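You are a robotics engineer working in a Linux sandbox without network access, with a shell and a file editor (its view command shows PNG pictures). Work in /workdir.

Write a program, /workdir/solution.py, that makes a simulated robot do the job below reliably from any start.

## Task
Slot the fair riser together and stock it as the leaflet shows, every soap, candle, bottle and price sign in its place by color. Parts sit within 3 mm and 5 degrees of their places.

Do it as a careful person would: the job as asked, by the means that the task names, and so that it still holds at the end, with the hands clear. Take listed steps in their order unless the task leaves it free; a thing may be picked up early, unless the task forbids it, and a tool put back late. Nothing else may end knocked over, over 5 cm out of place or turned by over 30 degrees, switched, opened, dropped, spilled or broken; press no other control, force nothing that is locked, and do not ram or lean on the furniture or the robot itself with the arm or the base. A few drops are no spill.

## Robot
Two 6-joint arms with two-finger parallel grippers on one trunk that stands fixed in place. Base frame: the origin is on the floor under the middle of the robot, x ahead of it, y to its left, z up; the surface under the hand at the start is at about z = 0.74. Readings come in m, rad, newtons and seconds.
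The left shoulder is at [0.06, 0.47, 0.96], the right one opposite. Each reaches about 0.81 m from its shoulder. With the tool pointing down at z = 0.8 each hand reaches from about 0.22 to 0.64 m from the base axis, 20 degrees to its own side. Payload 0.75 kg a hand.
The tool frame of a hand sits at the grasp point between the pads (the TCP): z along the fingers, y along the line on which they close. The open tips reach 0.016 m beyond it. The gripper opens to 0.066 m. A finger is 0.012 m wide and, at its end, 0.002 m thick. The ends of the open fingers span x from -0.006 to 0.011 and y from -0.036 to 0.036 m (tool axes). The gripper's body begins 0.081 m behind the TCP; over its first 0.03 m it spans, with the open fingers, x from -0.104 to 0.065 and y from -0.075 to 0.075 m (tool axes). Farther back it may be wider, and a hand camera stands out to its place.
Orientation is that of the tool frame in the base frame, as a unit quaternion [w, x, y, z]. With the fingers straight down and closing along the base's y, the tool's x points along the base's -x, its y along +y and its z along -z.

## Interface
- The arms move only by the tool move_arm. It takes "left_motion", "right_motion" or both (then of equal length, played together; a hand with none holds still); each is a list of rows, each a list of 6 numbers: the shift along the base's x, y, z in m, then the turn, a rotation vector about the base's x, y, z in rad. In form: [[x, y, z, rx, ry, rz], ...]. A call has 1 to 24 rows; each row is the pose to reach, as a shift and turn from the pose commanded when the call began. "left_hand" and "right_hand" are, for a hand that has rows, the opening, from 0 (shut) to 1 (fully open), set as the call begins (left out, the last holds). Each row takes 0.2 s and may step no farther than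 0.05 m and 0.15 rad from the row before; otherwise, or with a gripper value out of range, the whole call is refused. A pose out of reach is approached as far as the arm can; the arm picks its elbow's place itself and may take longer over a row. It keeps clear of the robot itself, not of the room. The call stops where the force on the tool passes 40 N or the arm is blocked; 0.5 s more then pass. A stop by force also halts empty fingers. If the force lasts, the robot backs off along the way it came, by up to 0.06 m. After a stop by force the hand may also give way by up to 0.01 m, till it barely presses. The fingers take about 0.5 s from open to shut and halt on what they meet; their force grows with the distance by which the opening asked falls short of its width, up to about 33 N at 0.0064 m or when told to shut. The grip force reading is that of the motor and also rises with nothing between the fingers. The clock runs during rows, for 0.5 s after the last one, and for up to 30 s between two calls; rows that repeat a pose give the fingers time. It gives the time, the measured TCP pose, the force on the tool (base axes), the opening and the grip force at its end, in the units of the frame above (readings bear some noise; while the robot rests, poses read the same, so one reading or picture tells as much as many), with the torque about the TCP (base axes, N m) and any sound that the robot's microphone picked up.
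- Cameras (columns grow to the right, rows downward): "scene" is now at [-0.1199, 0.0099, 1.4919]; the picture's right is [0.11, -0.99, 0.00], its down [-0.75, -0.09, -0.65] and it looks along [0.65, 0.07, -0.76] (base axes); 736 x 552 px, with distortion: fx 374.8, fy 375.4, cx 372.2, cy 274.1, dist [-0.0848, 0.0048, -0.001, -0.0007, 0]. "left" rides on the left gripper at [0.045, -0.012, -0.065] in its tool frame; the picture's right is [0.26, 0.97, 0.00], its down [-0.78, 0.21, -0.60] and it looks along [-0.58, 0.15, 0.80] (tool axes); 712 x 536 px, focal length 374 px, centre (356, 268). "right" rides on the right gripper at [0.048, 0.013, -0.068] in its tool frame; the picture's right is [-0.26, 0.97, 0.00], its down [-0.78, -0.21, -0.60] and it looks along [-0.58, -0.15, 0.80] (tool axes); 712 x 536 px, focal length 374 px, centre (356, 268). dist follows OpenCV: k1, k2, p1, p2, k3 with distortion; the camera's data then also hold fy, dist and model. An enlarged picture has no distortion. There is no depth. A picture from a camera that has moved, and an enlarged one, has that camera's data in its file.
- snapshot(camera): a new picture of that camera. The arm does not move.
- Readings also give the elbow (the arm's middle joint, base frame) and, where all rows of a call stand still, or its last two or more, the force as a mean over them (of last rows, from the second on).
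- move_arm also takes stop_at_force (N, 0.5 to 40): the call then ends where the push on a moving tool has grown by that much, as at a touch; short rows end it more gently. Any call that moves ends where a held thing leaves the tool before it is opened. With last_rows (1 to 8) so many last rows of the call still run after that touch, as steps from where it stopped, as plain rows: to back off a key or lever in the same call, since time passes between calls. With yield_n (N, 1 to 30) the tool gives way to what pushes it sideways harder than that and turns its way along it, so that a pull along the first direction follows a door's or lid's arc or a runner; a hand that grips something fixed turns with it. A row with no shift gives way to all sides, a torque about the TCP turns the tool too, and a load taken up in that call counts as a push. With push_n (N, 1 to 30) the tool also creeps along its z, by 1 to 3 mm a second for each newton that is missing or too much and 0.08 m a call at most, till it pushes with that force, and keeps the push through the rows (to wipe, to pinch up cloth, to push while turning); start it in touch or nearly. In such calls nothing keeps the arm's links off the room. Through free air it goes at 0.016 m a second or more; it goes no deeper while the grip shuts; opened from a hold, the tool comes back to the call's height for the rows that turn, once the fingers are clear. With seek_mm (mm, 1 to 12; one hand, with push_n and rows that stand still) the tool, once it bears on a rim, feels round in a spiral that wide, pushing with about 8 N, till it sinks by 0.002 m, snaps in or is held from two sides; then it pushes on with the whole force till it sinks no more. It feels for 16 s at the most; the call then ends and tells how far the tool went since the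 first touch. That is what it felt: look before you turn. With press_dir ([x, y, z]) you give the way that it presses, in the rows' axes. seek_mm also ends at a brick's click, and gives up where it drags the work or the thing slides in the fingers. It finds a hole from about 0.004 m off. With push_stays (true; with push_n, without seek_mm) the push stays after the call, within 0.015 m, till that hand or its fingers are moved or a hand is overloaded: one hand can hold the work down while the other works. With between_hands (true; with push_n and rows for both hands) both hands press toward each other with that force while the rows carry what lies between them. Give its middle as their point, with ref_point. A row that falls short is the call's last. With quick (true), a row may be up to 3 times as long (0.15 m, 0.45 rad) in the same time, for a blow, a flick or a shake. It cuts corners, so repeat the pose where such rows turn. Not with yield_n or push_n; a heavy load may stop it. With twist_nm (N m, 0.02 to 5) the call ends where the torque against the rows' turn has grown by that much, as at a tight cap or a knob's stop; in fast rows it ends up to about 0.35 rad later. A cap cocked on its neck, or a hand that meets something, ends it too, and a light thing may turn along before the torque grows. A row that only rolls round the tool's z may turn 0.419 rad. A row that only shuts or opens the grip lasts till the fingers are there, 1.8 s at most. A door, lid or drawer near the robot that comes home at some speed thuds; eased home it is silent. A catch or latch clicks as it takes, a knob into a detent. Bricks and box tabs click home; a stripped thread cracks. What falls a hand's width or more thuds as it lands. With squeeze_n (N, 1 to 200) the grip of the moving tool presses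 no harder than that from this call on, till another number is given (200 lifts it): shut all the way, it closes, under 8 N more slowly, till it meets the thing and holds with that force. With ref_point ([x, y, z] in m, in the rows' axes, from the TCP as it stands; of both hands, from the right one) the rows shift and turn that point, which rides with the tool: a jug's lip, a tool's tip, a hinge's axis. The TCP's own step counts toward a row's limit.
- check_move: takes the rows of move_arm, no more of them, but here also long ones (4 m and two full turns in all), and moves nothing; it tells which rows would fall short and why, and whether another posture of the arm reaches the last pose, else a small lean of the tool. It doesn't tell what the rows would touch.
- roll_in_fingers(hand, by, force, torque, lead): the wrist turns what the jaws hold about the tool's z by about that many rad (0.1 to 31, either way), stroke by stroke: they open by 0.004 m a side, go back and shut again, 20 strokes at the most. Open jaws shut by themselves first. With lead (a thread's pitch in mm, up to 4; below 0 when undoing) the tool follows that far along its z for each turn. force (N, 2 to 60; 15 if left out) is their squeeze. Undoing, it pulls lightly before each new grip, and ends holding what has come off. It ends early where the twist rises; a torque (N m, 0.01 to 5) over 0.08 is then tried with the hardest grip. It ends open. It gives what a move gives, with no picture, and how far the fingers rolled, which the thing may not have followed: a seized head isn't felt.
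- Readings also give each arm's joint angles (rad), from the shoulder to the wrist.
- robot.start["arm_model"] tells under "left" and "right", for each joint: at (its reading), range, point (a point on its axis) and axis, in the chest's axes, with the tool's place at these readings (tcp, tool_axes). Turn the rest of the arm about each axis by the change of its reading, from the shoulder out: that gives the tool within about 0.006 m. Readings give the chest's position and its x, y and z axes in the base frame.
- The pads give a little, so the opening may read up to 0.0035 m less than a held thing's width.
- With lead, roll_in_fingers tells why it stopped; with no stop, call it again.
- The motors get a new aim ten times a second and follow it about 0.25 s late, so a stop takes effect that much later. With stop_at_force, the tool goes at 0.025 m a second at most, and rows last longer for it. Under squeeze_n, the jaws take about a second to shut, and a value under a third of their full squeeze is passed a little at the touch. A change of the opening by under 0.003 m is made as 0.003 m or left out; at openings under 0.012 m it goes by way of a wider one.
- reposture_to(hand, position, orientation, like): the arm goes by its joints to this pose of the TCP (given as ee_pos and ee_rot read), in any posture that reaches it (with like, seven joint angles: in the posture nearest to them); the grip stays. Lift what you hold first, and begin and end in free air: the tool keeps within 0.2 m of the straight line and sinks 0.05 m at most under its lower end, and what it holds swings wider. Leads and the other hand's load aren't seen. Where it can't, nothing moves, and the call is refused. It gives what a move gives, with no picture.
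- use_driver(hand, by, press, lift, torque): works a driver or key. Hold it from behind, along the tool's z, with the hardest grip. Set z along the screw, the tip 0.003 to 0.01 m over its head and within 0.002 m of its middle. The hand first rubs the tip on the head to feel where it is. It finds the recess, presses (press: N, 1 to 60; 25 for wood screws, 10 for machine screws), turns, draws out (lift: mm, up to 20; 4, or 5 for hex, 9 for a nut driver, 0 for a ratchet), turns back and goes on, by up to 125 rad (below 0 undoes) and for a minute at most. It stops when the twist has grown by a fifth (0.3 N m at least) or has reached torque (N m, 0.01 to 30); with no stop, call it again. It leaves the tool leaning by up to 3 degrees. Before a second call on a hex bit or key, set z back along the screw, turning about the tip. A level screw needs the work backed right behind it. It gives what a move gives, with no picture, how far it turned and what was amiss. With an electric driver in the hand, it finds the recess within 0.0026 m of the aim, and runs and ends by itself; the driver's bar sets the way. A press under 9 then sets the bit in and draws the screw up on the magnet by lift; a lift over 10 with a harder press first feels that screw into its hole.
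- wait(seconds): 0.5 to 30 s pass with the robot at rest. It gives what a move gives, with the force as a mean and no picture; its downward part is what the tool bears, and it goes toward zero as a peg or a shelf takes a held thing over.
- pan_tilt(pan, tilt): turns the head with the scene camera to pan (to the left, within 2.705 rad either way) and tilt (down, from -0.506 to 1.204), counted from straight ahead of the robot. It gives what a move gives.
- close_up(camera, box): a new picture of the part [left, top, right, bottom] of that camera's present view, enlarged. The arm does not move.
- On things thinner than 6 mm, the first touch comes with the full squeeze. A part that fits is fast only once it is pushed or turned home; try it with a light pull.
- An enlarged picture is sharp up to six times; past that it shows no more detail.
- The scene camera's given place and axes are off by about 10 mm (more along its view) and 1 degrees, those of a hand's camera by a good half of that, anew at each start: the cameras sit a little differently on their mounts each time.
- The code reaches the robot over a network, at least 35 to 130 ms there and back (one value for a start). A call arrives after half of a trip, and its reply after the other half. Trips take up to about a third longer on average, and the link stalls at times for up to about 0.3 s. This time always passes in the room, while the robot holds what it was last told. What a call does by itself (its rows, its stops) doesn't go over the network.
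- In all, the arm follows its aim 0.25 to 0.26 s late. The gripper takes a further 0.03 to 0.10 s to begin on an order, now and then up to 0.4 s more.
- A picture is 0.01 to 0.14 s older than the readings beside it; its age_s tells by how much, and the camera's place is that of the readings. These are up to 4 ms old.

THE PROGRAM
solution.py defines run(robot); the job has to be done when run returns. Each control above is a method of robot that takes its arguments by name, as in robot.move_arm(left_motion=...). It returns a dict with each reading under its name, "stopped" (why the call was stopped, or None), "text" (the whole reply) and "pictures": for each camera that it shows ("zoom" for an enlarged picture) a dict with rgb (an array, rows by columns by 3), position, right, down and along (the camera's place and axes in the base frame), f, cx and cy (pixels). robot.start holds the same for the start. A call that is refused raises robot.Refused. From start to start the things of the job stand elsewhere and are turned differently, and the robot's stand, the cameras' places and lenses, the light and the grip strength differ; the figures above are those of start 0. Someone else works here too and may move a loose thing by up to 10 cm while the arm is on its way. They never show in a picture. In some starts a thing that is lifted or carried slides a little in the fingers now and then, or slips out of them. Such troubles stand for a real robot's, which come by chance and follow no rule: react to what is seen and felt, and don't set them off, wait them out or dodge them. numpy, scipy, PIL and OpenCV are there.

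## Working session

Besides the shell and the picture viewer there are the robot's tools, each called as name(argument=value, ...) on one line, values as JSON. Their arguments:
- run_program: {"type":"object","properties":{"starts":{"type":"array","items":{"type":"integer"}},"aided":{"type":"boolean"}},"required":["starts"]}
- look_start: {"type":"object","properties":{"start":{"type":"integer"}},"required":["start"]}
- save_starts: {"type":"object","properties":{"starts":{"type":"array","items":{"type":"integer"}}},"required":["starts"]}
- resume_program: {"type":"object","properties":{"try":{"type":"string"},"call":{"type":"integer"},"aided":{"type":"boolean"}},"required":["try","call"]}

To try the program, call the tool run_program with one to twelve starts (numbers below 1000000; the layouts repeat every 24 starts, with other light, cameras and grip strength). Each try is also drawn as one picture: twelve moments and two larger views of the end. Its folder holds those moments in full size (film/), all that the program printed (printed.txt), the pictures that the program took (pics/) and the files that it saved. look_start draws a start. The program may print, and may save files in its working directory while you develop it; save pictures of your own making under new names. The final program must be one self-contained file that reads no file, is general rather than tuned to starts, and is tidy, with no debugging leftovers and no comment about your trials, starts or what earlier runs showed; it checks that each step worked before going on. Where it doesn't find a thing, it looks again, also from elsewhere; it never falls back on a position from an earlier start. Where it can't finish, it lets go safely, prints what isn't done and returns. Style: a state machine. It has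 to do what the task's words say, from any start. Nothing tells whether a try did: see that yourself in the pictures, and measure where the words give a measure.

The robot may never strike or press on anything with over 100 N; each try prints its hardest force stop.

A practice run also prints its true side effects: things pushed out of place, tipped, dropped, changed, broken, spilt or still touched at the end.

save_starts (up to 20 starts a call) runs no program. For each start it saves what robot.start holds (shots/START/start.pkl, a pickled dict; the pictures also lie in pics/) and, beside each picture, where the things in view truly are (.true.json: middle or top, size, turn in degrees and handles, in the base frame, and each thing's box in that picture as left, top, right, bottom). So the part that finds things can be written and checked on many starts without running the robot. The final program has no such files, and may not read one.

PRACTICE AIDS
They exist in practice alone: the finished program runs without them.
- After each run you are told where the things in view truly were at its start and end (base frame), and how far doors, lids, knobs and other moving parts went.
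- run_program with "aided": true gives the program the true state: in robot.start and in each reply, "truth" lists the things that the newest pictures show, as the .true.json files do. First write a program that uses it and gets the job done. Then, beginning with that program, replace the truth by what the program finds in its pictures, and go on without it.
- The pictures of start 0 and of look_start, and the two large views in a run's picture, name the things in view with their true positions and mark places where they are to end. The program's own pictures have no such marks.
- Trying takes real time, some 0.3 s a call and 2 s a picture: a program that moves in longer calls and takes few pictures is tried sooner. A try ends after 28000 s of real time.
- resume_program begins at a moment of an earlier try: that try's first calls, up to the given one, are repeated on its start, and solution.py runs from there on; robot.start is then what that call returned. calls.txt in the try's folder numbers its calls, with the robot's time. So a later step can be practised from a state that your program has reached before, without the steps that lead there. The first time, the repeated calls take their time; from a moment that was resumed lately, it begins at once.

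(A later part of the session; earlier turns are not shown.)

```bash
cd /workdir/dev; cat src/e_vision.py src/f_finder.py
```

```text
# ---------------------------------------------------------------- fitting shapes to pictures

class View:
    """One picture with the pose of its camera; `screens` are the parts of the robot as they stood."""

    def __init__(self, picture, eye_pose, screens=(), arm=None):
        self.rgb = picture["rgb"]
        self.focal = float(picture["f"])
        self.centre = np.array([picture["cx"], picture["cy"]]) - 0.5
        self.size = np.array(self.rgb.shape[1::-1])
        self.pose, self.screens, self.arm = eye_pose, list(screens), arm

    @cached_property
    def smooth(self):
        return cv2.GaussianBlur(self.rgb.astype(np.float32), (0, 0), 0.7)

    @cached_property
    def usable(self):
        """The pixels that lie well inside the picture; a stitched one has black gaps."""
        filled = cv2.dilate(self.rgb.max(2), np.ones((5, 5)))
        return cv2.erode(filled, np.ones((15, 15)), borderValue=0) > 0

    @property
    def eye(self):
        return self.pose[:3, 3]

    def project(self, points):
        seen = apply(inverse(self.pose), points)
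        return seen[..., :2] / np.maximum(seen[..., 2:], 1e-4) * self.focal + self.centre, seen[..., 2]

    def rays(self, pixels):
        flat = (np.atleast_2d(pixels) - self.centre) / self.focal
        return np.c_[flat, np.ones(len(flat))] @ self.pose[:3, :3].T

    def inside(self, pixels, depth):
        columns, rows = np.clip(pixels, 0, self.size - 1).astype(int).T
        return (depth > 0.02) & self.usable[rows, columns]

    def shows(self, points, bodies):
        return self.inside(*self.project(points)) & ~hidden(self.eye, points, bodies + self.screens)


def sample(image, pixels):
    """The image's values at an array of pixel rows."""
    return cv2.remap(image, pixels.astype(np.float32), None, cv2.INTER_LINEAR)


def hidden(eye, points, bodies):
    """Which points the bodies hide from the eye."""
    result = np.zeros(len(points), bool)
    if not len(points):
        return result
    rays = points - eye
    lengths = np.linalg.norm(rays, axis=1)
    for body in bodies:
        to_centre = body.centre - eye
        nearest = np.clip(rays @ to_centre / lengths, 0, lengths)
        passing = to_centre @ to_centre - 2 * nearest * (rays @ to_centre) / lengths + nearest ** 2
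        index = np.nonzero((passing < body.shape.radius ** 2) & ~result)[0]
        if len(index):
            start, local = apply(inverse(body.pose), eye), rays[index] @ body.pose[:3, :3]
            for solid in body.shape.solids:
                result[index] |= solid.crossed(start, local)
    return result


def facing(shape, eyes, index=slice(None)):
    """Which edge samples would show from eyes in the shape's frame, if nothing hid them."""
    edges, kind = shape.edges[index], shape.edge_kind[index]
    a, b = (eyes @ edges[:, i].T > (edges[:, i] * edges[:, 0]).sum(1) for i in (2, 3))
    return np.where(kind == OUTLINE, a ^ b, np.where(kind == SHARP, a | b, a & b))


def visible_edges(view, thing, bodies, gap):
    """Edge samples that show in the view, about `gap` pixels apart."""
    index = np.nonzero(facing(thing.shape, apply(inverse(thing.pose), view.eye)))[0]
    edges = thing.shape.edges[index]
    pixels, depth = view.project(apply(thing.pose, edges[:, 0]))
    onward = view.project(apply(thing.pose, edges[:, 0] + edges[:, 1] * Shape.EDGE_STEP * MM))[0]
    step = np.minimum(np.linalg.norm(onward - pixels, axis=1), gap) * view.inside(pixels, depth)
    index = index[np.diff(np.floor(np.cumsum(step) / gap), prepend=0) > 0]
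    probes = apply(thing.pose, thing.shape.edges[index, 4])
    return index[~hidden(view.eye, probes, bodies + view.screens)]


def edge_peaks(view, pixels, tangents, normals, reach, count=5):
    """The strongest steps of colour across each edge sample: their offsets and weights."""
    steps = np.arange(-reach - 2, reach + 3, dtype=np.float32)
    across = pixels[:, None] + steps[:, None] * normals[:, None]
    profile = sum(sample(view.smooth, np.clip(across + along * tangents[:, None], 0, view.size - 1))
                  for along in (-2, 0, 2)) / 3
    slope = np.linalg.norm(profile[:, 2:] - profile[:, :-2], axis=2) / 2
    before, at, after = slope[:, :-2], slope[:, 1:-1], slope[:, 2:]
    offset = steps[2:-2] + np.clip((before - after) / np.minimum(2 * (before - 2 * at + after), -1e-6), -.5, .5)
    weight = np.where((at >= before) & (at > after), at * at / (at * at + 25), 0)
    best = np.argsort(-weight, axis=1)[:, :count]
    return np.take_along_axis(offset, best, 1), np.take_along_axis(weight, best, 1)


class Unknown:
    """A rigid motion to be found, shared by views and things, with its expected covariance."""

    def __init__(self, members, pivot, covariance):
        self.members = list(members)
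        self.pivot = np.array(pivot, float)
        self.prior = self.covariance = covariance
        self.root = np.linalg.cholesky(covariance)
        self.state = np.zeros(6)

    def move(self, step):
        change = self.root @ step
        motion = twist(change, self.pivot)
        self.pivot, self.state = self.pivot + change[:3], self.state + step
        for member in self.members:
            member.pose = motion @ member.pose

    def effect(self, points, directions):
        """How far the points move along the directions for each unit of the state."""
        return np.c_[directions, np.cross(points - self.pivot, directions)] @ self.root


class Fit:
    """Moves the unknowns till the things' edges lie on the edges in the views."""

    def __init__(self, views, things, bodies, unknowns, seed=0):
        self.views, self.things, self.bodies, self.unknowns = views, things, bodies, unknowns
        self.random = np.random.default_rng(seed)
        self.seen = {}
        rows = self.measure(2, 8)[0]
        for i, unknown in enumerate(unknowns):
            spread = np.linalg.norm(rows[:, 6 * i:6 * i + 6], axis=1)
            reach = min(2.5 * np.percentile(spread[spread > 0], 75), 90) if spread.any() else 0
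            while reach > 7:
                self.search(i, int(reach))
                self.seen = {}
                reach /= 2.5
        for reach, widths in ((8, (3, 2.5, 2, 1.5)), (5, (1.5, 1.2, 1, 1)), (4, (1, .8, .8))):
            self.descend(reach, widths)
            self.seen = {} if reach == 8 else self.seen
        for i, unknown in enumerate(unknowns):
            unknown.covariance = unknown.root @ self.covariance[6 * i:6 * i + 6, 6 * i:6 * i + 6] @ unknown.root.T

    def measure(self, reach, gap, only=None):
        """For every edge sample: its motion in pixels per unknown, and the edges found near it."""
        rows, offsets, weights = [np.zeros((0, 6 * len(self.unknowns)))], [np.zeros((0, 5))], [np.zeros((0, 5))]
        trust, slack, self.groups = [np.zeros(0)], [np.zeros(0)], []
        for view, thing in itertools.product(self.views, self.things):
            if only and (thing in only.members) == (view in only.members):
                continue
            if (view, thing, gap) not in self.seen:
                self.seen[view, thing, gap] = visible_edges(view, thing, self.bodies, gap)
            index = self.seen[view, thing, gap]
            if not len(index):
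                continue
            edges = thing.shape.edges[index]
            points = apply(thing.pose, edges[:, 0])
            pixels, depth = view.project(points)
            tangents = view.project(apply(thing.pose, edges[:, 0] + 1e-4 * edges[:, 1]))[0] - pixels
            tangents /= np.linalg.norm(tangents, axis=1)[:, None] + 1e-12
            normals = np.c_[-tangents[:, 1], tangents[:, 0]]
            gain = np.c_[normals * view.focal, -(normals * (pixels - view.centre)).sum(1)]
            gain = gain / depth[:, None] @ view.pose[:3, :3].T
            offset, weight = edge_peaks(view, pixels, tangents, normals, reach)
            signs = [(thing in u.members) - (view in u.members) for u in self.unknowns]
            rows.append(np.hstack([sign * u.effect(points, gain) if sign else np.zeros((len(index), 6))
                                   for sign, u in zip(signs, self.unknowns)]))
            offsets.append(offset)
            weights.append(weight)
            trust.append(thing.shape.edge_trust[index])
            slack.append(0.2 * MM * view.focal / depth)
            self.groups.append((view, thing, len(index)))
        self.trust, self.slack = np.concatenate(trust), np.concatenate(slack)
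        return np.vstack(rows), np.vstack(offsets), np.vstack(weights)

    def search(self, i, reach, tries=1200):
        """A random search over one unknown's linearised motion, narrowing round by round."""
        unknown = self.unknowns[i]
        rows, offsets, weights = self.measure(reach, 8, unknown)
        if not len(rows):
            return
        some = self.random.permutation(len(rows))[:300]
        rows, offsets = rows[some, 6 * i:6 * i + 6], offsets[some]
        weights = weights[some] * self.trust[some, None] / self.trust[some].mean()
        steps, mean, spread = np.arange(-reach, reach + 1), np.zeros(6), np.eye(6)
        for width in np.geomspace(max(reach / 5, 1.5), max(reach / 20, 1.2), 6):
            gain = (weights[..., None] * np.exp(-0.5 * ((steps - offsets[..., None]) / width) ** 2)).max(1)
            gain -= gain.mean(1, keepdims=True)
            gain[:, [0, -1]] = 0
            root = np.linalg.cholesky(spread + 1e-9 * np.eye(6))
            trials = np.vstack([mean, mean + self.random.standard_normal((tries, 6)) @ root.T])
            column = np.clip(np.rint(trials @ rows.T).astype(int) + reach, 0, 2 * reach)
            score = gain[np.arange(len(rows)), column].mean(1) - 0.002 * ((trials + unknown.state) ** 2).sum(1)
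            best = trials[np.argsort(-score)[:tries // 40]]
            mean, spread = best[:8].mean(0), 1.5 * np.cov(best.T)
        unknown.move(mean)

    def descend(self, reach, widths):
        """Reweighted least squares on the nearest strong edge of each sample."""
        rows, offsets, weights = self.measure(reach, 5)
        state = np.concatenate([u.state for u in self.unknowns])
        step, every = np.zeros(len(state)), np.arange(len(rows))
        for width in widths:
            errors = offsets - (rows @ step)[:, None]
            matches = weights * np.exp(-0.5 * errors ** 2 / (width ** 2 + self.slack[:, None] ** 2))
            best = matches.argmax(1)
            self.match = matches[every, best]
            weighted = rows.T * (self.match * self.trust / (2 + 4 * self.slack ** 2))
            self.covariance = np.linalg.inv(weighted @ rows + np.eye(len(step)))
            step = step + self.covariance @ (weighted @ errors[every, best] - step - state)
        for unknown, part in zip(self.unknowns, step.reshape(-1, 6)):
            unknown.move(part)

    def score(self, things=None, view=None):
        """The share of the visible edges that were found, and how many samples that rests on."""
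        chosen = np.concatenate([np.zeros(0)] + [np.full(n, (things is None or t in things) and view in (None, v))
                                                 for v, t, n in self.groups]) * self.trust
        return (chosen * self.match).sum() / max(chosen.sum(), 8), chosen.sum()

    def quality(self, keys):
        """The worst score of the key things or of the rest in any view; what hardly shows counts little."""
        rest = [thing for thing in self.things if thing not in keys]
        scores = [self.score(group, view) for group in (keys, rest) for view in self.views]
        return min([(share * count + 0.75 * 15) / (count + 15) for share, count in scores] + [self.score(keys or None)[0]])


# ---------------------------------------------------------------- finding things

# Each paint in light and in shade, as log(red/green), log(blue/green) and log(brightness),
# counted from the colour of the tray.
PAINTS = {
    "blue": ((-0.47, 0.78, -0.15), (-0.28, 0.62, -0.95), (-0.2, 0.49, -0.65)), "pink": ((0.12, 0.45, 0.35), (0.24, 0.33, -0.55)),
    "green": ((-0.36, 0.03, 0.15), (-0.54, -0.14, -0.4), (-0.26, -0.06, -0.6)),
    "purple": ((0, 0.67, 0.25), (0.09, 0.8, -0.3), (0.05, 0.5, -0.55)),
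    "red": ((0.8, 0.33, -0.45), (0.8, -0.2, -1.35)), "coral": ((0.55, 0.25, -0.1), (0.47, 0.02, -0.85)),
    "teal": ((-0.78, 0.38, -0.1), (-0.26, 0.08, -0.75)), "yellow": ((-0.04, -0.52, 0.1), (0.08, -0.75, -0.7)),
    "orange": ((0.33, -0.28, -0.05), (0.48, -0.45, -0.65), (0.26, -0.29, -0.5)),
    "white": ((-0.17, 0.34, 0.5), (-0.08, 0.15, -0.3)),
    "tin": ((-0.2, 0.37, 0.35), (-0.12, 0.3, -0.3)), "sage": ((-0.3, 0.22, 0.15), (-0.28, 0.16, -0.3), (-0.15, 0.05, -1.15)),
    "slate": ((-0.28, 0.36, -0.8), (-0.08, 0.2, -1.6)), "cherry": ((0.17, -0.14, 0), (0.21, -0.18, -0.4)),
    "walnut": ((0.04, 0.2, -0.8), (0.18, -0.1, -1.15)), "mat": ((-0.6, 0.16, -0.35), (-0.55, 0.1, -0.6)),
}
SHADES = np.stack(np.meshgrid(np.arange(-1.2, 1.2, 0.04), np.arange(-1.2, 1.2, 0.04),
                              np.arange(-2.4, 1.2, 0.15), indexing="ij"), -1)
RESTS = np.array([np.eye(3), about(0, np.pi / 2), about(0, -np.pi / 2),
                  about(1, np.pi / 2), about(1, -np.pi / 2), about(0, np.pi)])
SEATED_DOUBT = doubt(1.5, 1.5)


@cache
def paint_table(paint):
    """How much each shade is like the paint."""
    tones = [np.add(a, np.subtract(b, a) * share) for a, b in itertools.combinations(PAINTS[paint], 2)
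             for share in np.linspace(0, 1, 6)]
    distance = np.min([(((SHADES - tone) / (0.09, 0.12, 0.3)) ** 2).sum(-1) for tone in tones], 0)
    return np.exp(-0.5 * distance).astype(np.float32).ravel()


class Ground:
    """The height of the surface on which a thing would rest, all over the table."""

    CELL = 2 * MM

    def __init__(self, bench, things):
        self.map = np.full((700, 900), -1, np.float32)
        tops = [apply(bench.pose, solid.corners) for solid in bench.shape.solids[:2]]
        tops += [thing.box for thing in things if thing.shape.bears_things]
        for top in sorted(tops, key=lambda points: points[:, 2].max()):
            outline = cv2.convexHull(self.cells(top)[:, ::-1].astype(np.int32))
            cv2.fillConvexPoly(self.map, outline, float(np.sort(top[:, 2])[4:].mean()))

    def cells(self, points):
        return np.clip(np.rint((points[..., :2] + (0.1, 0.9)) / self.CELL).astype(int), 0, (699, 899))

    def height(self, points):
        cells = self.cells(points)
        return self.map[cells[..., 0], cells[..., 1]]

    def resting_doubt(self, thing):
        """A thing that lies over an edge may lean; one on even ground doesn't."""
        heights = self.height(thing.box)
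        if np.ptp(heights) < 3 * MM:
            return doubt((4, 4, 1.2), (0.6, 0.6, 4))
        lean = min(12, 0.4 / thing.shape.radius + 2)
        return doubt(5, (lean, lean, 4))


class Finder:
    """Searches one view for things, by their paint and their edges."""

    BLURS = (5, 2.5, 1.2)

    def __init__(self, view, bench, room, things):
        self.view, self.bench, self.room = view, bench, room
        self.random = np.random.default_rng(int(view.rgb[::16, ::16].sum()))
        tray = apply(bench.pose, self.random.uniform((-0.2, -0.43, 0.001), (0.13, 0.43, 0.001), (1500, 3)))
        tray = tray[view.shows(tray, things)]
        colours = (sample(view.smooth, view.project(tray)[0][None]) if len(tray) > 20 else view.smooth).reshape(-1, 3)
        bright = colours[np.argsort(colours[:, 1])[len(colours) * 55 // 100:len(colours) * 85 // 100]]
        tones = np.log(view.smooth * 1.08 / np.median(bright, 0).clip(20) + 0.02)
        features = (tones[..., 0] - tones[..., 1], tones[..., 2] - tones[..., 1], tones.mean(2))
        origin, step = SHADES[0, 0, 0], SHADES[1, 1, 1] - SHADES[0, 0, 0]
        self.shades = np.ravel_multi_index([np.rint((f - o) / s).astype(int) for f, o, s in zip(features, origin, step)],
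                                           SHADES.shape[:3], mode="clip")
        dx, dy = (cv2.Sobel(view.smooth, cv2.CV_32F, *order, scale=1 / 8) for order in ((1, 0), (0, 1)))
        grain = np.dstack([(dy * dy - dx * dx).sum(2), -2 * (dx * dy).sum(2)])
        grain /= (dx * dx + dy * dy).sum(2)[..., None] + 40
        self.grain = [cv2.GaussianBlur(grain, (0, 0), blur) * np.float32(np.sqrt(blur)) for blur in self.BLURS]

    def likeness(self, paint):
        return paint_table(paint)[self.shades]

    def covered(self, bodies):
        """Where the bodies fill the view."""
        mask = np.zeros(self.shades.shape, np.uint8)
        for body in bodies:
            for solid in body.shape.solids:
                pixels, depth = self.view.project(apply(body.pose, solid.corners))
                if depth.min() > 0.005:
                    cv2.fillConvexPoly(mask, cv2.convexHull(np.rint(pixels).astype(np.int32)), 1)
        return mask > 0

    def rate(self, shape, turns, places, level):
        """How well the shape would match at each of many poses."""
        view = self.view
        turns, places = view.pose[:3, :3].T @ turns, apply(inverse(view.pose), places)
        eyes = -np.einsum("nji,nj->ni", turns, places)
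        turns, places = turns.astype(np.float32), places.astype(np.float32)[..., None]

        def pixels(seen):
            return (seen[:, :2] / seen[:, 2:].clip(0.01) * view.focal).transpose(0, 2, 1) + view.centre

        painted = 0
        for paint, skin in self.skin.items():
            shown = eyes @ skin[:, 1].T > (skin[:, 0] * skin[:, 1]).sum(1)
            values = sample(self.maps[paint][level], pixels(turns @ skin[:, 0].T + places))
            painted += (values * shown).sum(1) / shown.sum(1).clip(2) / len(self.skin)
        edges = shape.edges[self.some_edges].astype(np.float32)
        seen, heading = turns @ edges[:, 0].T + places, turns @ edges[:, 1].T
        u, v = (heading[:, i] * seen[:, 2] - seen[:, i] * heading[:, 2] for i in (0, 1))
        grain = sample(self.grain[level], pixels(seen))
        lined = (grain[..., 0] * (u * u - v * v) + grain[..., 1] * 2 * u * v) / (u * u + v * v + 1e-9)
        shown = facing(shape, eyes, self.some_edges)
        return painted * (0.4 + (lined * shown).sum(1) / shown.sum(1).clip(8))

    def prepare(self, shape, covered):
        self.skin = {paint: self.random.permutation(skin)[:48 // len(shape.skin)].astype(np.float32)
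                     for paint, skin in shape.skin.items()}
        plain = np.where(covered, 0.25, 1).astype(np.float32)
        self.maps = {paint: [cv2.GaussianBlur(self.likeness(paint) * plain, (0, 0), blur * 0.6) for blur in self.BLURS]
                     for paint in shape.skin}
        bends = np.linalg.norm(np.cross(shape.edges[:, 2], shape.edges[:, 3]), axis=1)
        share = np.where(shape.edge_kind == OUTLINE, 0.3 * bends, 1) * np.sqrt(shape.edge_trust)
        self.some_edges = self.random.choice(len(share), 90, False, share / share.sum())

    def scatter(self, shape, ground, covered, count):
        """Poses that put a painted spot of the shape on a pixel of that colour."""
        pixels, spots = [], []
        for paint, skin in self.skin.items():
            weight = (self.maps[paint][-1] * ~covered)[::2, ::2].astype(float) ** 2
            weight = (weight / (0.03 + cv2.blur(weight, (41, 41))).clip(0.03)).ravel() + 1e-12
            chosen = self.random.choice(len(weight), count // len(self.skin), p=weight / weight.sum())
            pixels.append(2 * np.array(np.unravel_index(chosen, covered[::2, ::2].shape)[::-1]).T)
            spots.append(self.random.choice(skin[:, 0], len(chosen)))
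        rays, count = self.view.rays(np.vstack(pixels)), sum(map(len, spots))
        rests = RESTS[self.random.choice(6, count, p=(0.6, 0.12, 0.12, 0.05, 0.05, 0.06))]
        turns = about(2, self.random.uniform(0, 2 * np.pi, count)) @ rests
        arms = np.einsum("nij,nj->ni", turns, np.vstack(spots) - shape.centre)
        levels = np.where(self.random.random(count) < 0.75, TRAY_TOP - 0.004,
                          self.random.choice(np.unique(ground.map)[1:], count))
        rise = levels + arms[:, 2] - (turns[:, 2] @ (shape.box - shape.centre).T).min(1) - self.view.eye[2]
        return turns, self.view.eye + rays * (rise / np.minimum(rays[:, 2], -0.05))[:, None] - arms

    def breed(self, shape, ground, turns, centres):
        """Keeps the best poses and tries others near them, ever nearer; returns the best apart."""
        for level, step in ((0, 1), (0, 0.6), (1, 0.35), (1, 0.2), (2, 0.1), (2, 0)):
            centres[:, 2] = ground(centres) - (turns[:, 2] @ (shape.box - shape.centre).T).min(1)
            order = np.argsort(-self.rate(shape, turns, centres - turns @ shape.centre, level))[:600]
            leaders, chosen = [], []
            while len(order) and len(leaders) < 6:
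                alike = ((np.linalg.norm(centres[order] - centres[order[0]], axis=1) < 0.025)
                         & (abs(turns[order, 2] @ turns[order[0], 2]) > 0.7))
                leaders.append(order[0])
                chosen += list(order[alike][:24 // (1 + len(leaders) // 2)])
                order = order[~alike]
            if step:
                children = np.repeat(chosen, 14)
                noise = self.random.standard_normal((len(children), 3)) * step * (np.arange(len(children)) % 14 > 0)[:, None]
                turns = about(2, noise[:, 2] * 0.012 / shape.radius) @ turns[children]
                centres = centres[children] + noise * (7 * MM + 0.05 * shape.radius)
        return [pose(centres[i] - turns[i] @ shape.centre, turns[i]) for i in leaders]

    def paint_match(self, thing, bodies):
        """The mean likeness of the thing's skin where it shows, and the share of it that shows."""
        means, shares = [], []
        for paint, skin in thing.shape.skin.items():
            points, normals = apply(thing.pose, skin[:, 0]), skin[:, 1] @ thing.pose[:3, :3].T
            area = ((self.view.eye - points) * normals).sum(1).clip(0)
            shown = (area > 0) & self.view.shows(points + MM * normals, bodies)
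            shares.append(area[shown].sum() / max(area.sum(), 1e-6))
            if shown.any():
                columns, rows = np.rint(self.view.project(points[shown])[0]).astype(int).T
                means.append(np.average(paint_table(paint)[self.shades[rows, columns]], 0, area[shown]))
        return np.prod(means) ** (1 / len(means)) if means else 0, np.mean(shares)

    def painted(self, thing, bodies):
        likeness, share = self.paint_match(thing, bodies)
        return likeness * np.sqrt(share)

    def best_of(self, thing, guesses, others, solids=()):
        """The guess that fits best, as a mark and a body with its doubt; it should not be sunk in the solids."""
        ground, best = Ground(self.bench, others), (0, None)
        for guess in guesses:
            trial = Body(thing.name, thing.shape, guess)
            if self.painted(trial, others) < max(0.1, best[0]):
                continue
            unknown = Unknown([trial], trial.centre, SEATED_DOUBT if thing.seated else ground.resting_doubt(trial))
            edges, support = Fit([self.view], [trial], others + [trial, self.bench], [unknown]).score()
            trial.doubt = unknown.covariance
            sunk = clearance(apply(trial.pose, trial.shape.probes)[None], 0, solids)[0] < -3.5 * MM
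            mark = edges * self.painted(trial, others) * min(1, support / 20) * (0.5 if sunk else 1)
            best = max(best, (mark, trial), key=lambda result: result[0])
        return best

    def search(self, thing, others):
        """Looks for the thing all over the view."""
        ground = Ground(self.bench, others)
        upright = [other for other in others if not other.shape.bears_things]
        covered = self.covered(upright + self.view.screens + [self.room])
        self.prepare(thing.shape, covered)
        guesses = self.scatter(thing.shape, ground, covered, int(5000 + 50000 * thing.shape.radius))
        return self.best_of(thing, self.breed(thing.shape, ground.height, *guesses), others, others + [self.room])
```

```bash
cd /workdir/dev; cat src/g_arm.py src/h_workplace.py
```

```text
# ---------------------------------------------------------------- the robot

FULL_OPENING, SHUT = 66 * MM, 2 * MM
ROW_LIMITS = np.array([0.045, 0.135])
FLAW_DOUBT = np.diag(np.repeat([0.03, 0.015, 0.001, 0.01], [6, 3, 3, 3]) ** 2)
LEAST_STROKE = np.array([0.006, 0.01, 0.014, 0.014, 0.014, 0.01])


class Setback(Exception):
    """A step has not worked."""


def camera_pose(picture):
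    axes = np.array([picture["right"], picture["down"], picture["along"]]).T
    return pose(picture["position"], nearest_rotation(axes))


def hand_bodies(side, tool, opening):
    return [Body("hand", HANDS[side], tool)] + [
        Body("finger", shape, tool @ pose(LEFT * sign * opening / 2)) for sign, shape in FINGERS.items()]


def hand_points(side, tools, openings):
    """The centres of the hand's spheres for many tool poses, and their radii."""
    spheres = HAND_SPHERES[side]
    local = spheres[:, :3] + np.multiply.outer(openings, np.outer(spheres[:, 4], LEFT))
    return local @ tools[:, :3, :3].swapaxes(1, 2) + tools[:, None, :3, 3], spheres[:, 3]


class Arm:
    """One arm: where its tool truly is, what it holds, and how to move it in spite of its soft joints."""

    def __init__(self, rig, side, start):
        self.rig, self.side = rig, side
        self.flaws, self.flaw_doubt = np.zeros(15), FLAW_DOUBT.copy()
        self.aim, self.lean, self.bias = None, np.zeros(6), np.zeros(6)
        self.load = self.grip = self.width = None
        self.adrift = True
        self.read(start)
        self.mount = self.measure_mount(start["pictures"][side])

    def measure_mount(self, picture):
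        """Where the camera sits on the hand, from how it sees the fingers."""
        view = View(picture, inverse(self.pose) @ camera_pose(picture))
        Fit([view], hand_bodies(self.side, np.eye(4), self.opening)[1:], [], [Unknown([view], view.eye, doubt(6, 0.6))])
        return view.pose

    def read(self, reply):
        rotation = Rotation.from_quat(np.roll(reply[self.side + "_ee_rot"], -1)).as_matrix()
        self.q = solve_joints(self.side, pose(reply[self.side + "_ee_pos"], rotation))
        self.opening = reply[self.side + "_gripper_width"]
        self.pose = self.tool_at(self.q)
        if self.load:
            self.load.move_to(self.pose @ self.grip)

    def tool_at(self, q, flaws=None):
        """The true tool pose; the flaws are offsets of the joints, of the shoulder and of the tool."""
        flaws = self.flaws if flaws is None else flaws
        return pose(flaws[6:9]) @ forward(self.side, q + flaws[:6]) @ pose(flaws[9:12], turn(flaws[12:]))

    def joints_for(self, tool):
        bare = pose(-self.flaws[6:9]) @ tool @ inverse(pose(self.flaws[9:12], turn(self.flaws[12:])))
        return solve_joints(self.side, bare) - self.flaws[:6]

    def sensitivity(self):
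        tool = self.tool_at(self.q)
        return np.array([difference(tool, self.tool_at(self.q, self.flaws + step)) for step in 1e-5 * np.eye(15)]).T / 1e-5

    def unknown(self, views, mistrust):
        """The doubt about the tool's pose, shared by its camera's views and its load."""
        effect = self.sensitivity()
        members = [self] + [view for view in views if view.arm is self] + ([self.load] if self.load else [])
        flaw_doubt = self.flaw_doubt + mistrust * FLAW_DOUBT
        return Unknown(members, self.pose[:3, 3], effect @ flaw_doubt @ effect.T + doubt(0.02, 0.005))

    def learn(self, unknown, mistrust, sure):
        """Updates the flaws from a fit that has moved the tool's pose; only a sure fit lessens the doubt."""
        self.flaw_doubt = self.flaw_doubt + mistrust * FLAW_DOUBT
        gain = self.flaw_doubt @ self.sensitivity().T @ np.linalg.inv(unknown.prior)
        for _ in range(3):
            self.flaws = self.flaws + gain @ difference(self.tool_at(self.q), self.pose)
        self.flaw_doubt = self.flaw_doubt - sure * gain @ (unknown.prior - unknown.covariance) @ gain.T
        self.pose = self.tool_at(self.q)
        self.hold(self.load)

    def hold(self, thing):
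        self.load, self.grip = thing, inverse(self.pose) @ thing.pose if thing else None

    def has_lost_load(self):
        return self.load is not None and self.opening < SHUT

    def bodies(self, q=None):
        q = self.q if q is None else q
        _, places, axes = chain(self.side, q + self.flaws[:6])
        shoulder, elbow, wrist = places[1:4] + self.flaws[6:9]
        return hand_bodies(self.side, self.tool_at(q), self.opening) + [
            Body("forearm", FOREARM_SHAPE, frame(wrist, elbow - wrist, axes[4])),
            Body("upper arm", UPPER_ARM_SHAPE, frame(shoulder, elbow - shoulder, axes[1]))]

    def gaps(self, q, openings, bodies, load=None, enough=0.03):
        """How clear of the bodies, and of itself, the arm is in each of many postures."""
        tools = self.tool_at(q)
        points, radii = hand_points(self.side, tools, openings)
        places = chain(self.side, q + self.flaws[:6])[1] + self.flaws[6:9]
        forearm = places[:, 3:4] + (places[:, 2:3] - places[:, 3:4]) * FOREARM_SPHERES[:, :1] / FOREARM
        points, radii = np.hstack([points, forearm]), np.r_[radii, FOREARM_SPHERES[:, 1]]
        own = [Body("hand", HANDS[self.side], np.eye(4))]
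        if load:
            own.append(Body("load", load.shape, self.grip))
            probes = apply(self.grip, load.shape.probes) @ tools[:, :3, :3].swapaxes(1, 2) + tools[:, None, :3, 3]
            points, radii = np.hstack([points, probes]), np.r_[radii, np.full(probes.shape[1], 2 * MM)]
        folded = (forearm[:, 1:] - tools[:, None, :3, 3]) @ tools[:, :3, :3]
        return np.minimum(clearance(points, radii, bodies, enough),
                          clearance(folded, FOREARM_SPHERES[1:, 1] - 15 * MM, own, enough))

    def jump(self, q):
        """Goes to a posture through free air, after which the motors' aim is known."""
        sag, play = joint_drag(self.side, q)
        tool = forward(self.side, q - sag)
        self.rig.call("reposture_to", hand=self.side, position=tool[:3, 3].tolist(), like=np.insert(q, 2, 0).tolist(),
                      orientation=np.roll(Rotation.from_matrix(tool[:3, :3]).as_quat(), 1).tolist())
        self.aim, self.lean, self.adrift = q - sag, np.clip((q - self.q) / play, -1, 1), False
        self.bias = np.zeros(6)

    def rows_needed(self, a, b, pace):
        step = np.linalg.norm(difference(forward(self.side, a), forward(self.side, b)).reshape(2, 3), axis=1)
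        return int(max(*(step / ROW_LIMITS), abs(b - a).max() / 0.15) / pace) + 1

    def send(self, aims, **options):
        """Sends the motors' aims as rows; a stop is a setback."""
        rows, last = [], self.aim
        for aim in aims:
            count = self.rows_needed(last, aim, 1)
            rows, last = rows + list(np.linspace(last, aim, count + 1)[1:]), aim
        for batch in np.array_split(rows, (len(rows) - 1) // 24 + 1):
            origin = forward(self.side, self.aim)
            options[self.side + "_motion"] = [difference(origin, tool).tolist() for tool in forward(self.side, batch)]
            reply = self.rig.call("move_arm", **options)
            self.aim = batch[-1]
            if reply["stopped"]:
                self.aim, self.lean, self.adrift = self.q, np.zeros(6), True
                raise Setback(f"the {self.side} arm stopped: {reply['stopped']}")
            if self.load and abs(self.opening - self.width) > 2 * MM:
                raise Setback(f"the {self.load.name} has slipped: the fingers are {self.opening / MM:.0f} mm apart")

    def follow(self, path, pace=0.9, rest=1, learning=0.5):
        """Moves through postures, aiming beyond them by the joints' sag and friction and by a learnt bias."""
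        aims, q = [], self.q
        travel = np.minimum(abs(np.diff([q, *path], axis=0)).sum(0), 0.6)
        self.flaw_doubt[range(6), range(6)] += (0.003 * travel) ** 2 + 0.0002 ** 2
        for goal in path:
            for step in np.linspace(q, goal, self.rows_needed(q, goal, pace) + 1)[1:]:
                sag, play = joint_drag(self.side, step)
                self.lean, q = np.clip(self.lean + (step - q) / 0.001, -1, 1), step
                aims.append(q - sag + play * self.lean + self.bias)
        self.send(aims + aims[-1:] * rest)
        self.bias = np.clip(self.bias + learning * (abs(self.lean) == 1) * (q - self.q), -0.03, 0.03)

    def reaches(self, tool):
        return np.isfinite(strain(self.joints_for(tool)))

    def glide(self, *tools, pace=0.4, rest=2, learning=0.5):
        """Moves the tool along straight lines."""
        path, start = [], self.pose
        for tool in tools:
            count = int(np.linalg.norm(tool[:3, 3] - start[:3, 3]) / (pace * ROW_LIMITS[0] * 0.95)) + 1
            path, start = path + [self.joints_for(between(start, tool, (i + 1) / count)) for i in range(count)], tool
        if (np.array(path) < JOINT_LOW - 0.05).any() or (np.array(path) > JOINT_HIGH + 0.05).any():
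            raise Setback(f"the {self.side} arm can't reach")
        self.follow(path, pace, rest, learning)

    def settle(self, tool, learning):
        """Rises and comes down to the pose with every joint sliding one way, which friction makes repeatable."""
        q = self.joints_for(tool)
        stroke = q - self.joints_for(shifted(tool, UP * 14 * MM))
        top = q - np.sign(stroke + 0.002) * np.maximum(abs(stroke), LEAST_STROKE)
        self.follow([top, top, q], 0.5, 2, learning)

    def nudge(self, shift):
        """Shifts the aim and leaves the joints leaning on their friction as they are."""
        self.send([self.aim + self.joints_for(shifted(self.pose, shift)) - self.q] * 3)

    def set_opening(self, opening):
        share = float(np.clip(opening / FULL_OPENING, 0, 1))
        self.send([self.aim] * 3, **{self.side + "_hand": share})


class Rig:
    """The robot: two arms and the cameras."""

    def __init__(self, robot):
        self.robot = robot
        self.lenses = robot.start["pictures"]
        self.head = camera_pose(self.lenses["scene"])
        self.deck = Body("deck", DECK_SHAPE, np.eye(4))
        self.arms = [Arm(self, side, robot.start) for side in MIRROR]

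    def call(self, name, **arguments):
        try:
            reply = getattr(self.robot, name)(**arguments)
        except self.robot.Refused as refusal:
            raise Setback(f"{name} was refused: {refusal}") from refusal
        if "left_ee_pos" in reply:
            for arm in self.arms:
                arm.read(reply)
        return reply

    def other(self, arm):
        return self.arms[arm is self.arms[0]]

    def bodies(self):
        return [self.deck] + [body for arm in self.arms for body in arm.bodies()]

    def turn_head(self, pan, tilt):
        self.call("pan_tilt", pan=pan, tilt=tilt)
        self.head = camera_pose(self.call("snapshot", camera="scene")["pictures"]["scene"])

    def view(self, points=None, arm=None):
        """A picture from the head or from an arm's camera, enlarged as far as it still holds the points."""
        name, eye = (arm.side, arm.pose @ arm.mount) if arm else ("scene", self.head)
        lens = self.lenses[name]
        size = np.array(lens["rgb"].shape[1::-1])
        pixels = np.array([(0, 0), size])
        if points is not None:
            seen = apply(inverse(eye), points)
            flat = seen[:, :2] / seen[:, 2:].clip(0.02)
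            flat *= 1 + lens.get("dist", [0])[0] * (flat ** 2).sum(1, keepdims=True).clip(0, 1.5)
            pixels = (flat * lens["f"] + (lens["cx"], lens["cy"])).clip(0, size)
        half = size / 2 * max(*(np.ptp(pixels, axis=0) / size), 1 / 6)
        middle = ((pixels.min(0) + pixels.max(0)) / 2).clip(half, size - half)
        picture = self.call("close_up", camera=name, box=np.r_[middle - half, middle + half].tolist())["pictures"]["zoom"]
        if not arm:
            return View(picture, self.head, self.bodies())
        screens = arm.bodies()[1:3] + self.other(arm).bodies() + [self.deck]
        return View(picture, arm.pose @ arm.mount, screens, arm)


# ---------------------------------------------------------------- what stands where

PARKED = {"left": frame([0.36, 0.40, 1.17], [0.35, -0.1, -1], LEFT),
          "right": frame([0.33, -0.27, 1.2], [0.35, 0.2, -1], LEFT)}
PANORAMA_FOCAL = 900
SURE_MARK, FAIR_MARK, LEAST_MARK = 0.3, 0.12, 0.06
GOOD_FIT, FAIR_FIT = 0.64, 0.5
# Tries at a fit: a factor for how far off the thing may be, and a share of the first doubt about the arms.
NEAR_TRIES = ((1, 0), (1, 0), (1, 0.01), (1, 0.01), (1, 0.1), (1, 0.1), (1, 0.5), (1, 0.5))
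WIDE_TRIES = NEAR_TRIES[:2] + ((2.5, 0), (2.5, 0), (5, 0), (5, 0)) + NEAR_TRIES[2:]


class Thing(Body):
    """A part of the kit, due at a step of the leaflet, which belongs at `seat` in the frame of `support`.

    It may wait in one of `slots`. It enters `depth` millimetres and is let go `drop` millimetres short of that.
    """

    def __init__(self, step, name, shape, support=None, seat=None, depth=0, slots=(), drop=0):
        super().__init__(name, shape)
        self.step, self.support, self.seat, self.slots = step, support, seat, slots
        self.depth, self.drop = depth * MM, drop * MM
        self.mark, self.last_place = 0, None
        self.seated = False

    def lose(self):
        if self.pose is not None:
            self.last_place = self.centre
        self.pose, self.mark, self.seated = None, 0, False


def kit():
    """The parts in the order of the leaflet's steps."""
    base = Thing(1, "base", base_shape())
    side = side_shape()
    things = [base] + [Thing(2, f"{name} side", side, base, place(0, y, 3), 11, RACK_SLOTS)
                       for name, y in (("left", 136), ("right", -136))]
    shelves = {goods: Thing(3, f"{goods} shelf", shelf_shape(goods), base, place(x, 0, z + 3, -90), 12)
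               for goods, (x, z) in STEPS.items()}
    things += shelves.values()
    things.append(Thing(4, "header", header_shape(), base, place(111, 0, 186, 90), 42, RACK_SLOTS))
    things.append(Thing(4, "rail", rail_shape(), base, place(-111, 0, 14, 90), 25, RACK_SLOTS, drop=7))
    for step, goods, shape in ((5, "bottle", bottle_shape), (5, "candle", candle_shape), (6, "soap", soap_shape)):
        things += [Thing(step, f"{colour} {goods}", shape(colour), shelves[goods], place(x, 0, POCKET_FLOOR), 5)
                   for colour, x in zip(COLOURS[goods], POCKETS_X)]
    return things + [Thing(7, f"{colour} sign", sign_shape(colour), shelves[goods], place(SIGN_X, 0, SIGN_FLOOR),
                           12 - SIGN_FLOOR, HOLDER_SLOTS) for goods, colour in SIGN_COLOURS.items()]


def apart(shape, a, b):
    """How far and by what angle two poses of a shape differ, symmetries aside."""
    turns = (inverse(a) @ b @ shape.symmetries)[:, :3, :3]
    cosines = turns[:, 2, 2] if len(shape.feet) == 1 else (np.trace(turns, 0, 1, 2) - 1) / 2
    return np.linalg.norm(apply(a, shape.centre) - apply(b, shape.centre)), np.arccos(min(cosines.max(), 1))


def lettering_vote(view, thing, bodies):
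    """Above zero if the view shows the thing lettered and blank where it should be; below if the other way round."""
    if thing.shape.lettering is None:
        return 0
    area, normal = thing.shape.lettering
    spots = np.random.default_rng(0).uniform(area.min(0), area.max(0), (400, 3))
    vote = 0
    for sign, half_turn in zip((1, -1), HALF_TURNS):
        points, outward = apply(thing.pose @ half_turn, spots), (thing.pose @ half_turn)[:3, :3] @ normal
        shown = view.shows(points + MM * outward, bodies)
        if shown.mean() > 0.6 and unit(view.eye - thing.centre) @ outward > 0.3:
            dark, light = np.percentile(sample(view.smooth, view.project(points[shown])[0][None]).mean(2), (4, 96))
            vote += sign * (1 - dark / light - 0.25)
    return vote


class Workplace:
    """The bench and the things on it, as the cameras have shown them."""

    def __init__(self, rig):
        self.rig = rig
        self.bench = Body("bench", bench_shape(), pose([0.5, 0.14, TRAY_TOP]))
        self.room = Body("room", room_shape(), self.bench.pose)
        self.things = kit()
        self.base, self.sides = self.things[0], self.things[1:3]

    def known(self, but=None):
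        return [thing for thing in self.things if thing.pose is not None and thing is not but]

    def riser(self):
        return [self.base] + [thing for thing in self.things[1:] if thing.seated]

    def obstacles(self, arm, but=None):
        return self.known(but) + [self.bench, self.room, self.rig.deck] + self.rig.other(arm).bodies()

    def seat_of(self, thing):
        """Where the thing belongs; what spans the two sides is set by them."""
        seat = thing.support.pose @ thing.seat
        if self.bearers(thing) is self.sides:
            left, right = (apply(side.pose, thing.seat[:3, 3] - UP * side.seat[2, 3]) for side in self.sides)
            seat = pose((left + right) / 2, align(self.base.pose[:3, 1], unit(left - right)) @ seat[:3, :3])
        return seat

    def is_home(self, thing, shift=2.5 * MM, angle=4 * DEG):
        if thing.pose is None or thing.support is None or not self.is_ready_for(thing):
            return False
        return (np.array(apart(thing.shape, thing.pose, self.seat_of(thing))) < (shift, angle)).all()

    def bearers(self, thing):
        """The parts that hold the thing when it is home."""
        return self.sides if thing.support is self.base and thing not in self.sides else [thing.support]

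    def is_ready_for(self, thing):
        return all(bearer.seated for bearer in self.bearers(thing))

    def panorama(self):
        """The whole table, stitched from three enlarged pictures."""
        tiles = [self.rig.view(corners(0.2, 0.78, y - 0.2, y + 0.2, 0.74, 0.8)) for y in (0.58, 0.15, -0.28)]
        bounds = np.vstack([(np.array([(0, 0), tile.size]) - tile.centre) / tile.focal for tile in tiles])
        centre, size = -bounds.min(0) * PANORAMA_FOCAL, (np.ptp(bounds, axis=0) * PANORAMA_FOCAL).astype(int)
        rgb = np.zeros((*size[::-1], 3), np.uint8)
        for tile in tiles:
            scale = PANORAMA_FOCAL / tile.focal
            cv2.warpAffine(tile.rgb, np.c_[scale * np.eye(2), centre - scale * tile.centre], size, rgb,
                           borderMode=cv2.BORDER_TRANSPARENT)
        picture = {"rgb": rgb, "f": PANORAMA_FOCAL, "cx": centre[0] + 0.5, "cy": centre[1] + 0.5}
        return View(picture, self.rig.head, self.rig.bodies())

    def find_bench(self, view):
        """Finds the tray with its rack, and from it the head camera's true pose."""
        finder, shape, given = Finder(view, self.bench, self.room, []), self.bench.shape, view.pose
        finder.prepare(shape, finder.covered(view.screens))
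        x, y, yaw = finder.random.uniform((0.3, -0.2, -0.07), (0.7, 0.45, 0.07), (20000, 3)).T
        turns = about(2, yaw)
        guesses = finder.breed(shape, lambda _: TRAY_TOP + shape.box[:, 2].min(), turns, np.c_[x, y, 0 * x] + turns @ shape.centre)
        results, both = [], [self.bench, self.room]
        for guess in guesses[:3] * 2:
            self.bench.pose, self.room.pose, view.pose = guess, guess, given
            for shift in (12, 5):
                unknowns = [Unknown(bodies, guess[:3, 3], doubt((shift, shift, 0), (0, 0, shift * share)))
                            for bodies, share in ((both, 0.25), ([self.room], 0.06))]
                fit = Fit([view], both, both, unknowns + [Unknown([view], view.eye, doubt(10, 0.9))], len(results))
            results.append((fit.score()[0], self.bench.pose, self.room.pose, view.pose))
        score, self.bench.pose, self.room.pose, view.pose = max(results, key=lambda result: result[0])
        if score < 0.3:
            raise Setback("the tray is not in view")
        self.rig.head = view.pose

    def seek(self, view, things, enough=SURE_MARK):
        """Checks the things as far as the view shows them, and searches it for those whose mark is not enough."""
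        finder = Finder(view, self.bench, self.room, self.known())
        things = sorted(things, key=lambda t: (not t.shape.bears_things, -t.shape.radius.round(1), np.ptp(t.shape.box[:, 2])))
        guesses = {thing: [] if thing.pose is None else [thing.pose] for thing in things}
        for thing in things:
            others = self.known(but=thing)
            if thing.pose is not None and finder.paint_match(thing, others)[1] > 0.4:
                mark, found = finder.best_of(thing, [thing.pose], others)
                if mark < min(FAIR_MARK, thing.mark / 2) or apart(thing.shape, thing.pose, found.pose)[0] > 6 * MM:
                    thing.lose()
        for thing in things:
            if thing.mark >= enough or thing.seated:
                continue
            others = self.known(but=thing)
            slots = [self.bench.pose @ slot for slot in thing.slots]
            guesses[thing] += [slot @ half_turn for slot in slots for half_turn in HALF_TURNS
                               if all(np.linalg.norm(slot[:3, 3] - other.pose[:3, 3]) > 15 * MM for other in others)]
            mark, found = finder.best_of(thing, guesses[thing], others)
            if mark < (FAIR_MARK if thing.slots else enough):
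                mark, found = max((mark, found), finder.search(thing, others), key=lambda result: result[0])
            if mark > max(thing.mark, LEAST_MARK):
                thing.pose, thing.doubt, thing.mark = found.pose, found.doubt + doubt((2.5, 2.5, 0.5), (0.3, 0.3, 1)), mark
                if self.read_lettering([view], thing):
                    thing.pose = (finder.best_of(thing, [thing.pose], others)[1] or thing).pose

    def read_lettering(self, views, thing):
        """Turns what is known of the thing round if its lettering shows that it faces the other way."""
        wrong = sum(lettering_vote(view, thing, self.known(but=thing)) for view in views) < -0.08
        if wrong:
            thing.pose = thing.pose @ HALF_TURNS[1]
        return wrong

    def observe(self, views, loose=(), tries=WIDE_TRIES, guesses=()):
        """Fits the arms, the riser and the loose things to the views; None if they don't match.

        The first loose thing is the one that matters: it is tried farther and farther off, and at the guesses.
        """
        loose = list(loose)
        arms = [arm for arm in self.rig.arms if arm.load in loose or any(view.arm is arm for view in views)]
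        marks = [thing for thing in self.known() if thing in loose or thing.mark > SURE_MARK and thing.shape.radius > 0.1
                 and all(thing is not arm.load for arm in self.rig.arms)]
        before, results = {member: member.pose for member in self.known() + self.rig.arms + views}, []
        for guess, (scale, mistrust) in [(None, each) for each in tries] + [(each, (3, 0)) for each in guesses]:
            if guess is not None:
                loose[0].pose = guess
            of_arms = [arm.unknown(views, mistrust) for arm in arms]
            of_things = [Unknown(self.riser(), self.base.centre, self.base.doubt)] if self.base in marks else []
            of_things += [Unknown([thing], thing.centre, thing.doubt * (scale ** 2 if thing in loose[:1] else 1))
                          for thing in marks if thing is not self.base and (thing in loose or not thing.seated)]
            unknowns = of_arms + of_things + [Unknown([view], view.eye, doubt(1, 0.1)) for view in views if not view.arm]
            fit = Fit(views, marks + [self.bench], self.known() + [self.bench], unknowns, len(results))
            results.append((fit.quality(loose[:1]) - 0.003 * len(results), fit, of_arms, of_things, mistrust,
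                            {member: member.pose for member in before}))
            put_back(before)
            if results[-1][0] > GOOD_FIT:
                break
        quality, fit, of_arms, of_things, mistrust, after = max(results, key=lambda result: result[0])
        if quality < FAIR_FIT:
            return None
        put_back(after)
        for arm, unknown in zip(arms, of_arms):
            arm.learn(unknown, mistrust, quality > (GOOD_FIT + FAIR_FIT) / 2)
        for unknown in of_things:
            unknown.members[0].doubt = unknown.covariance + doubt((0.2, 0.2, 0.05), (0.02, 0.02, 0.05))
        return fit


def put_back(poses):
    for member, old_pose in poses.items():
        member.pose = old_pose
```

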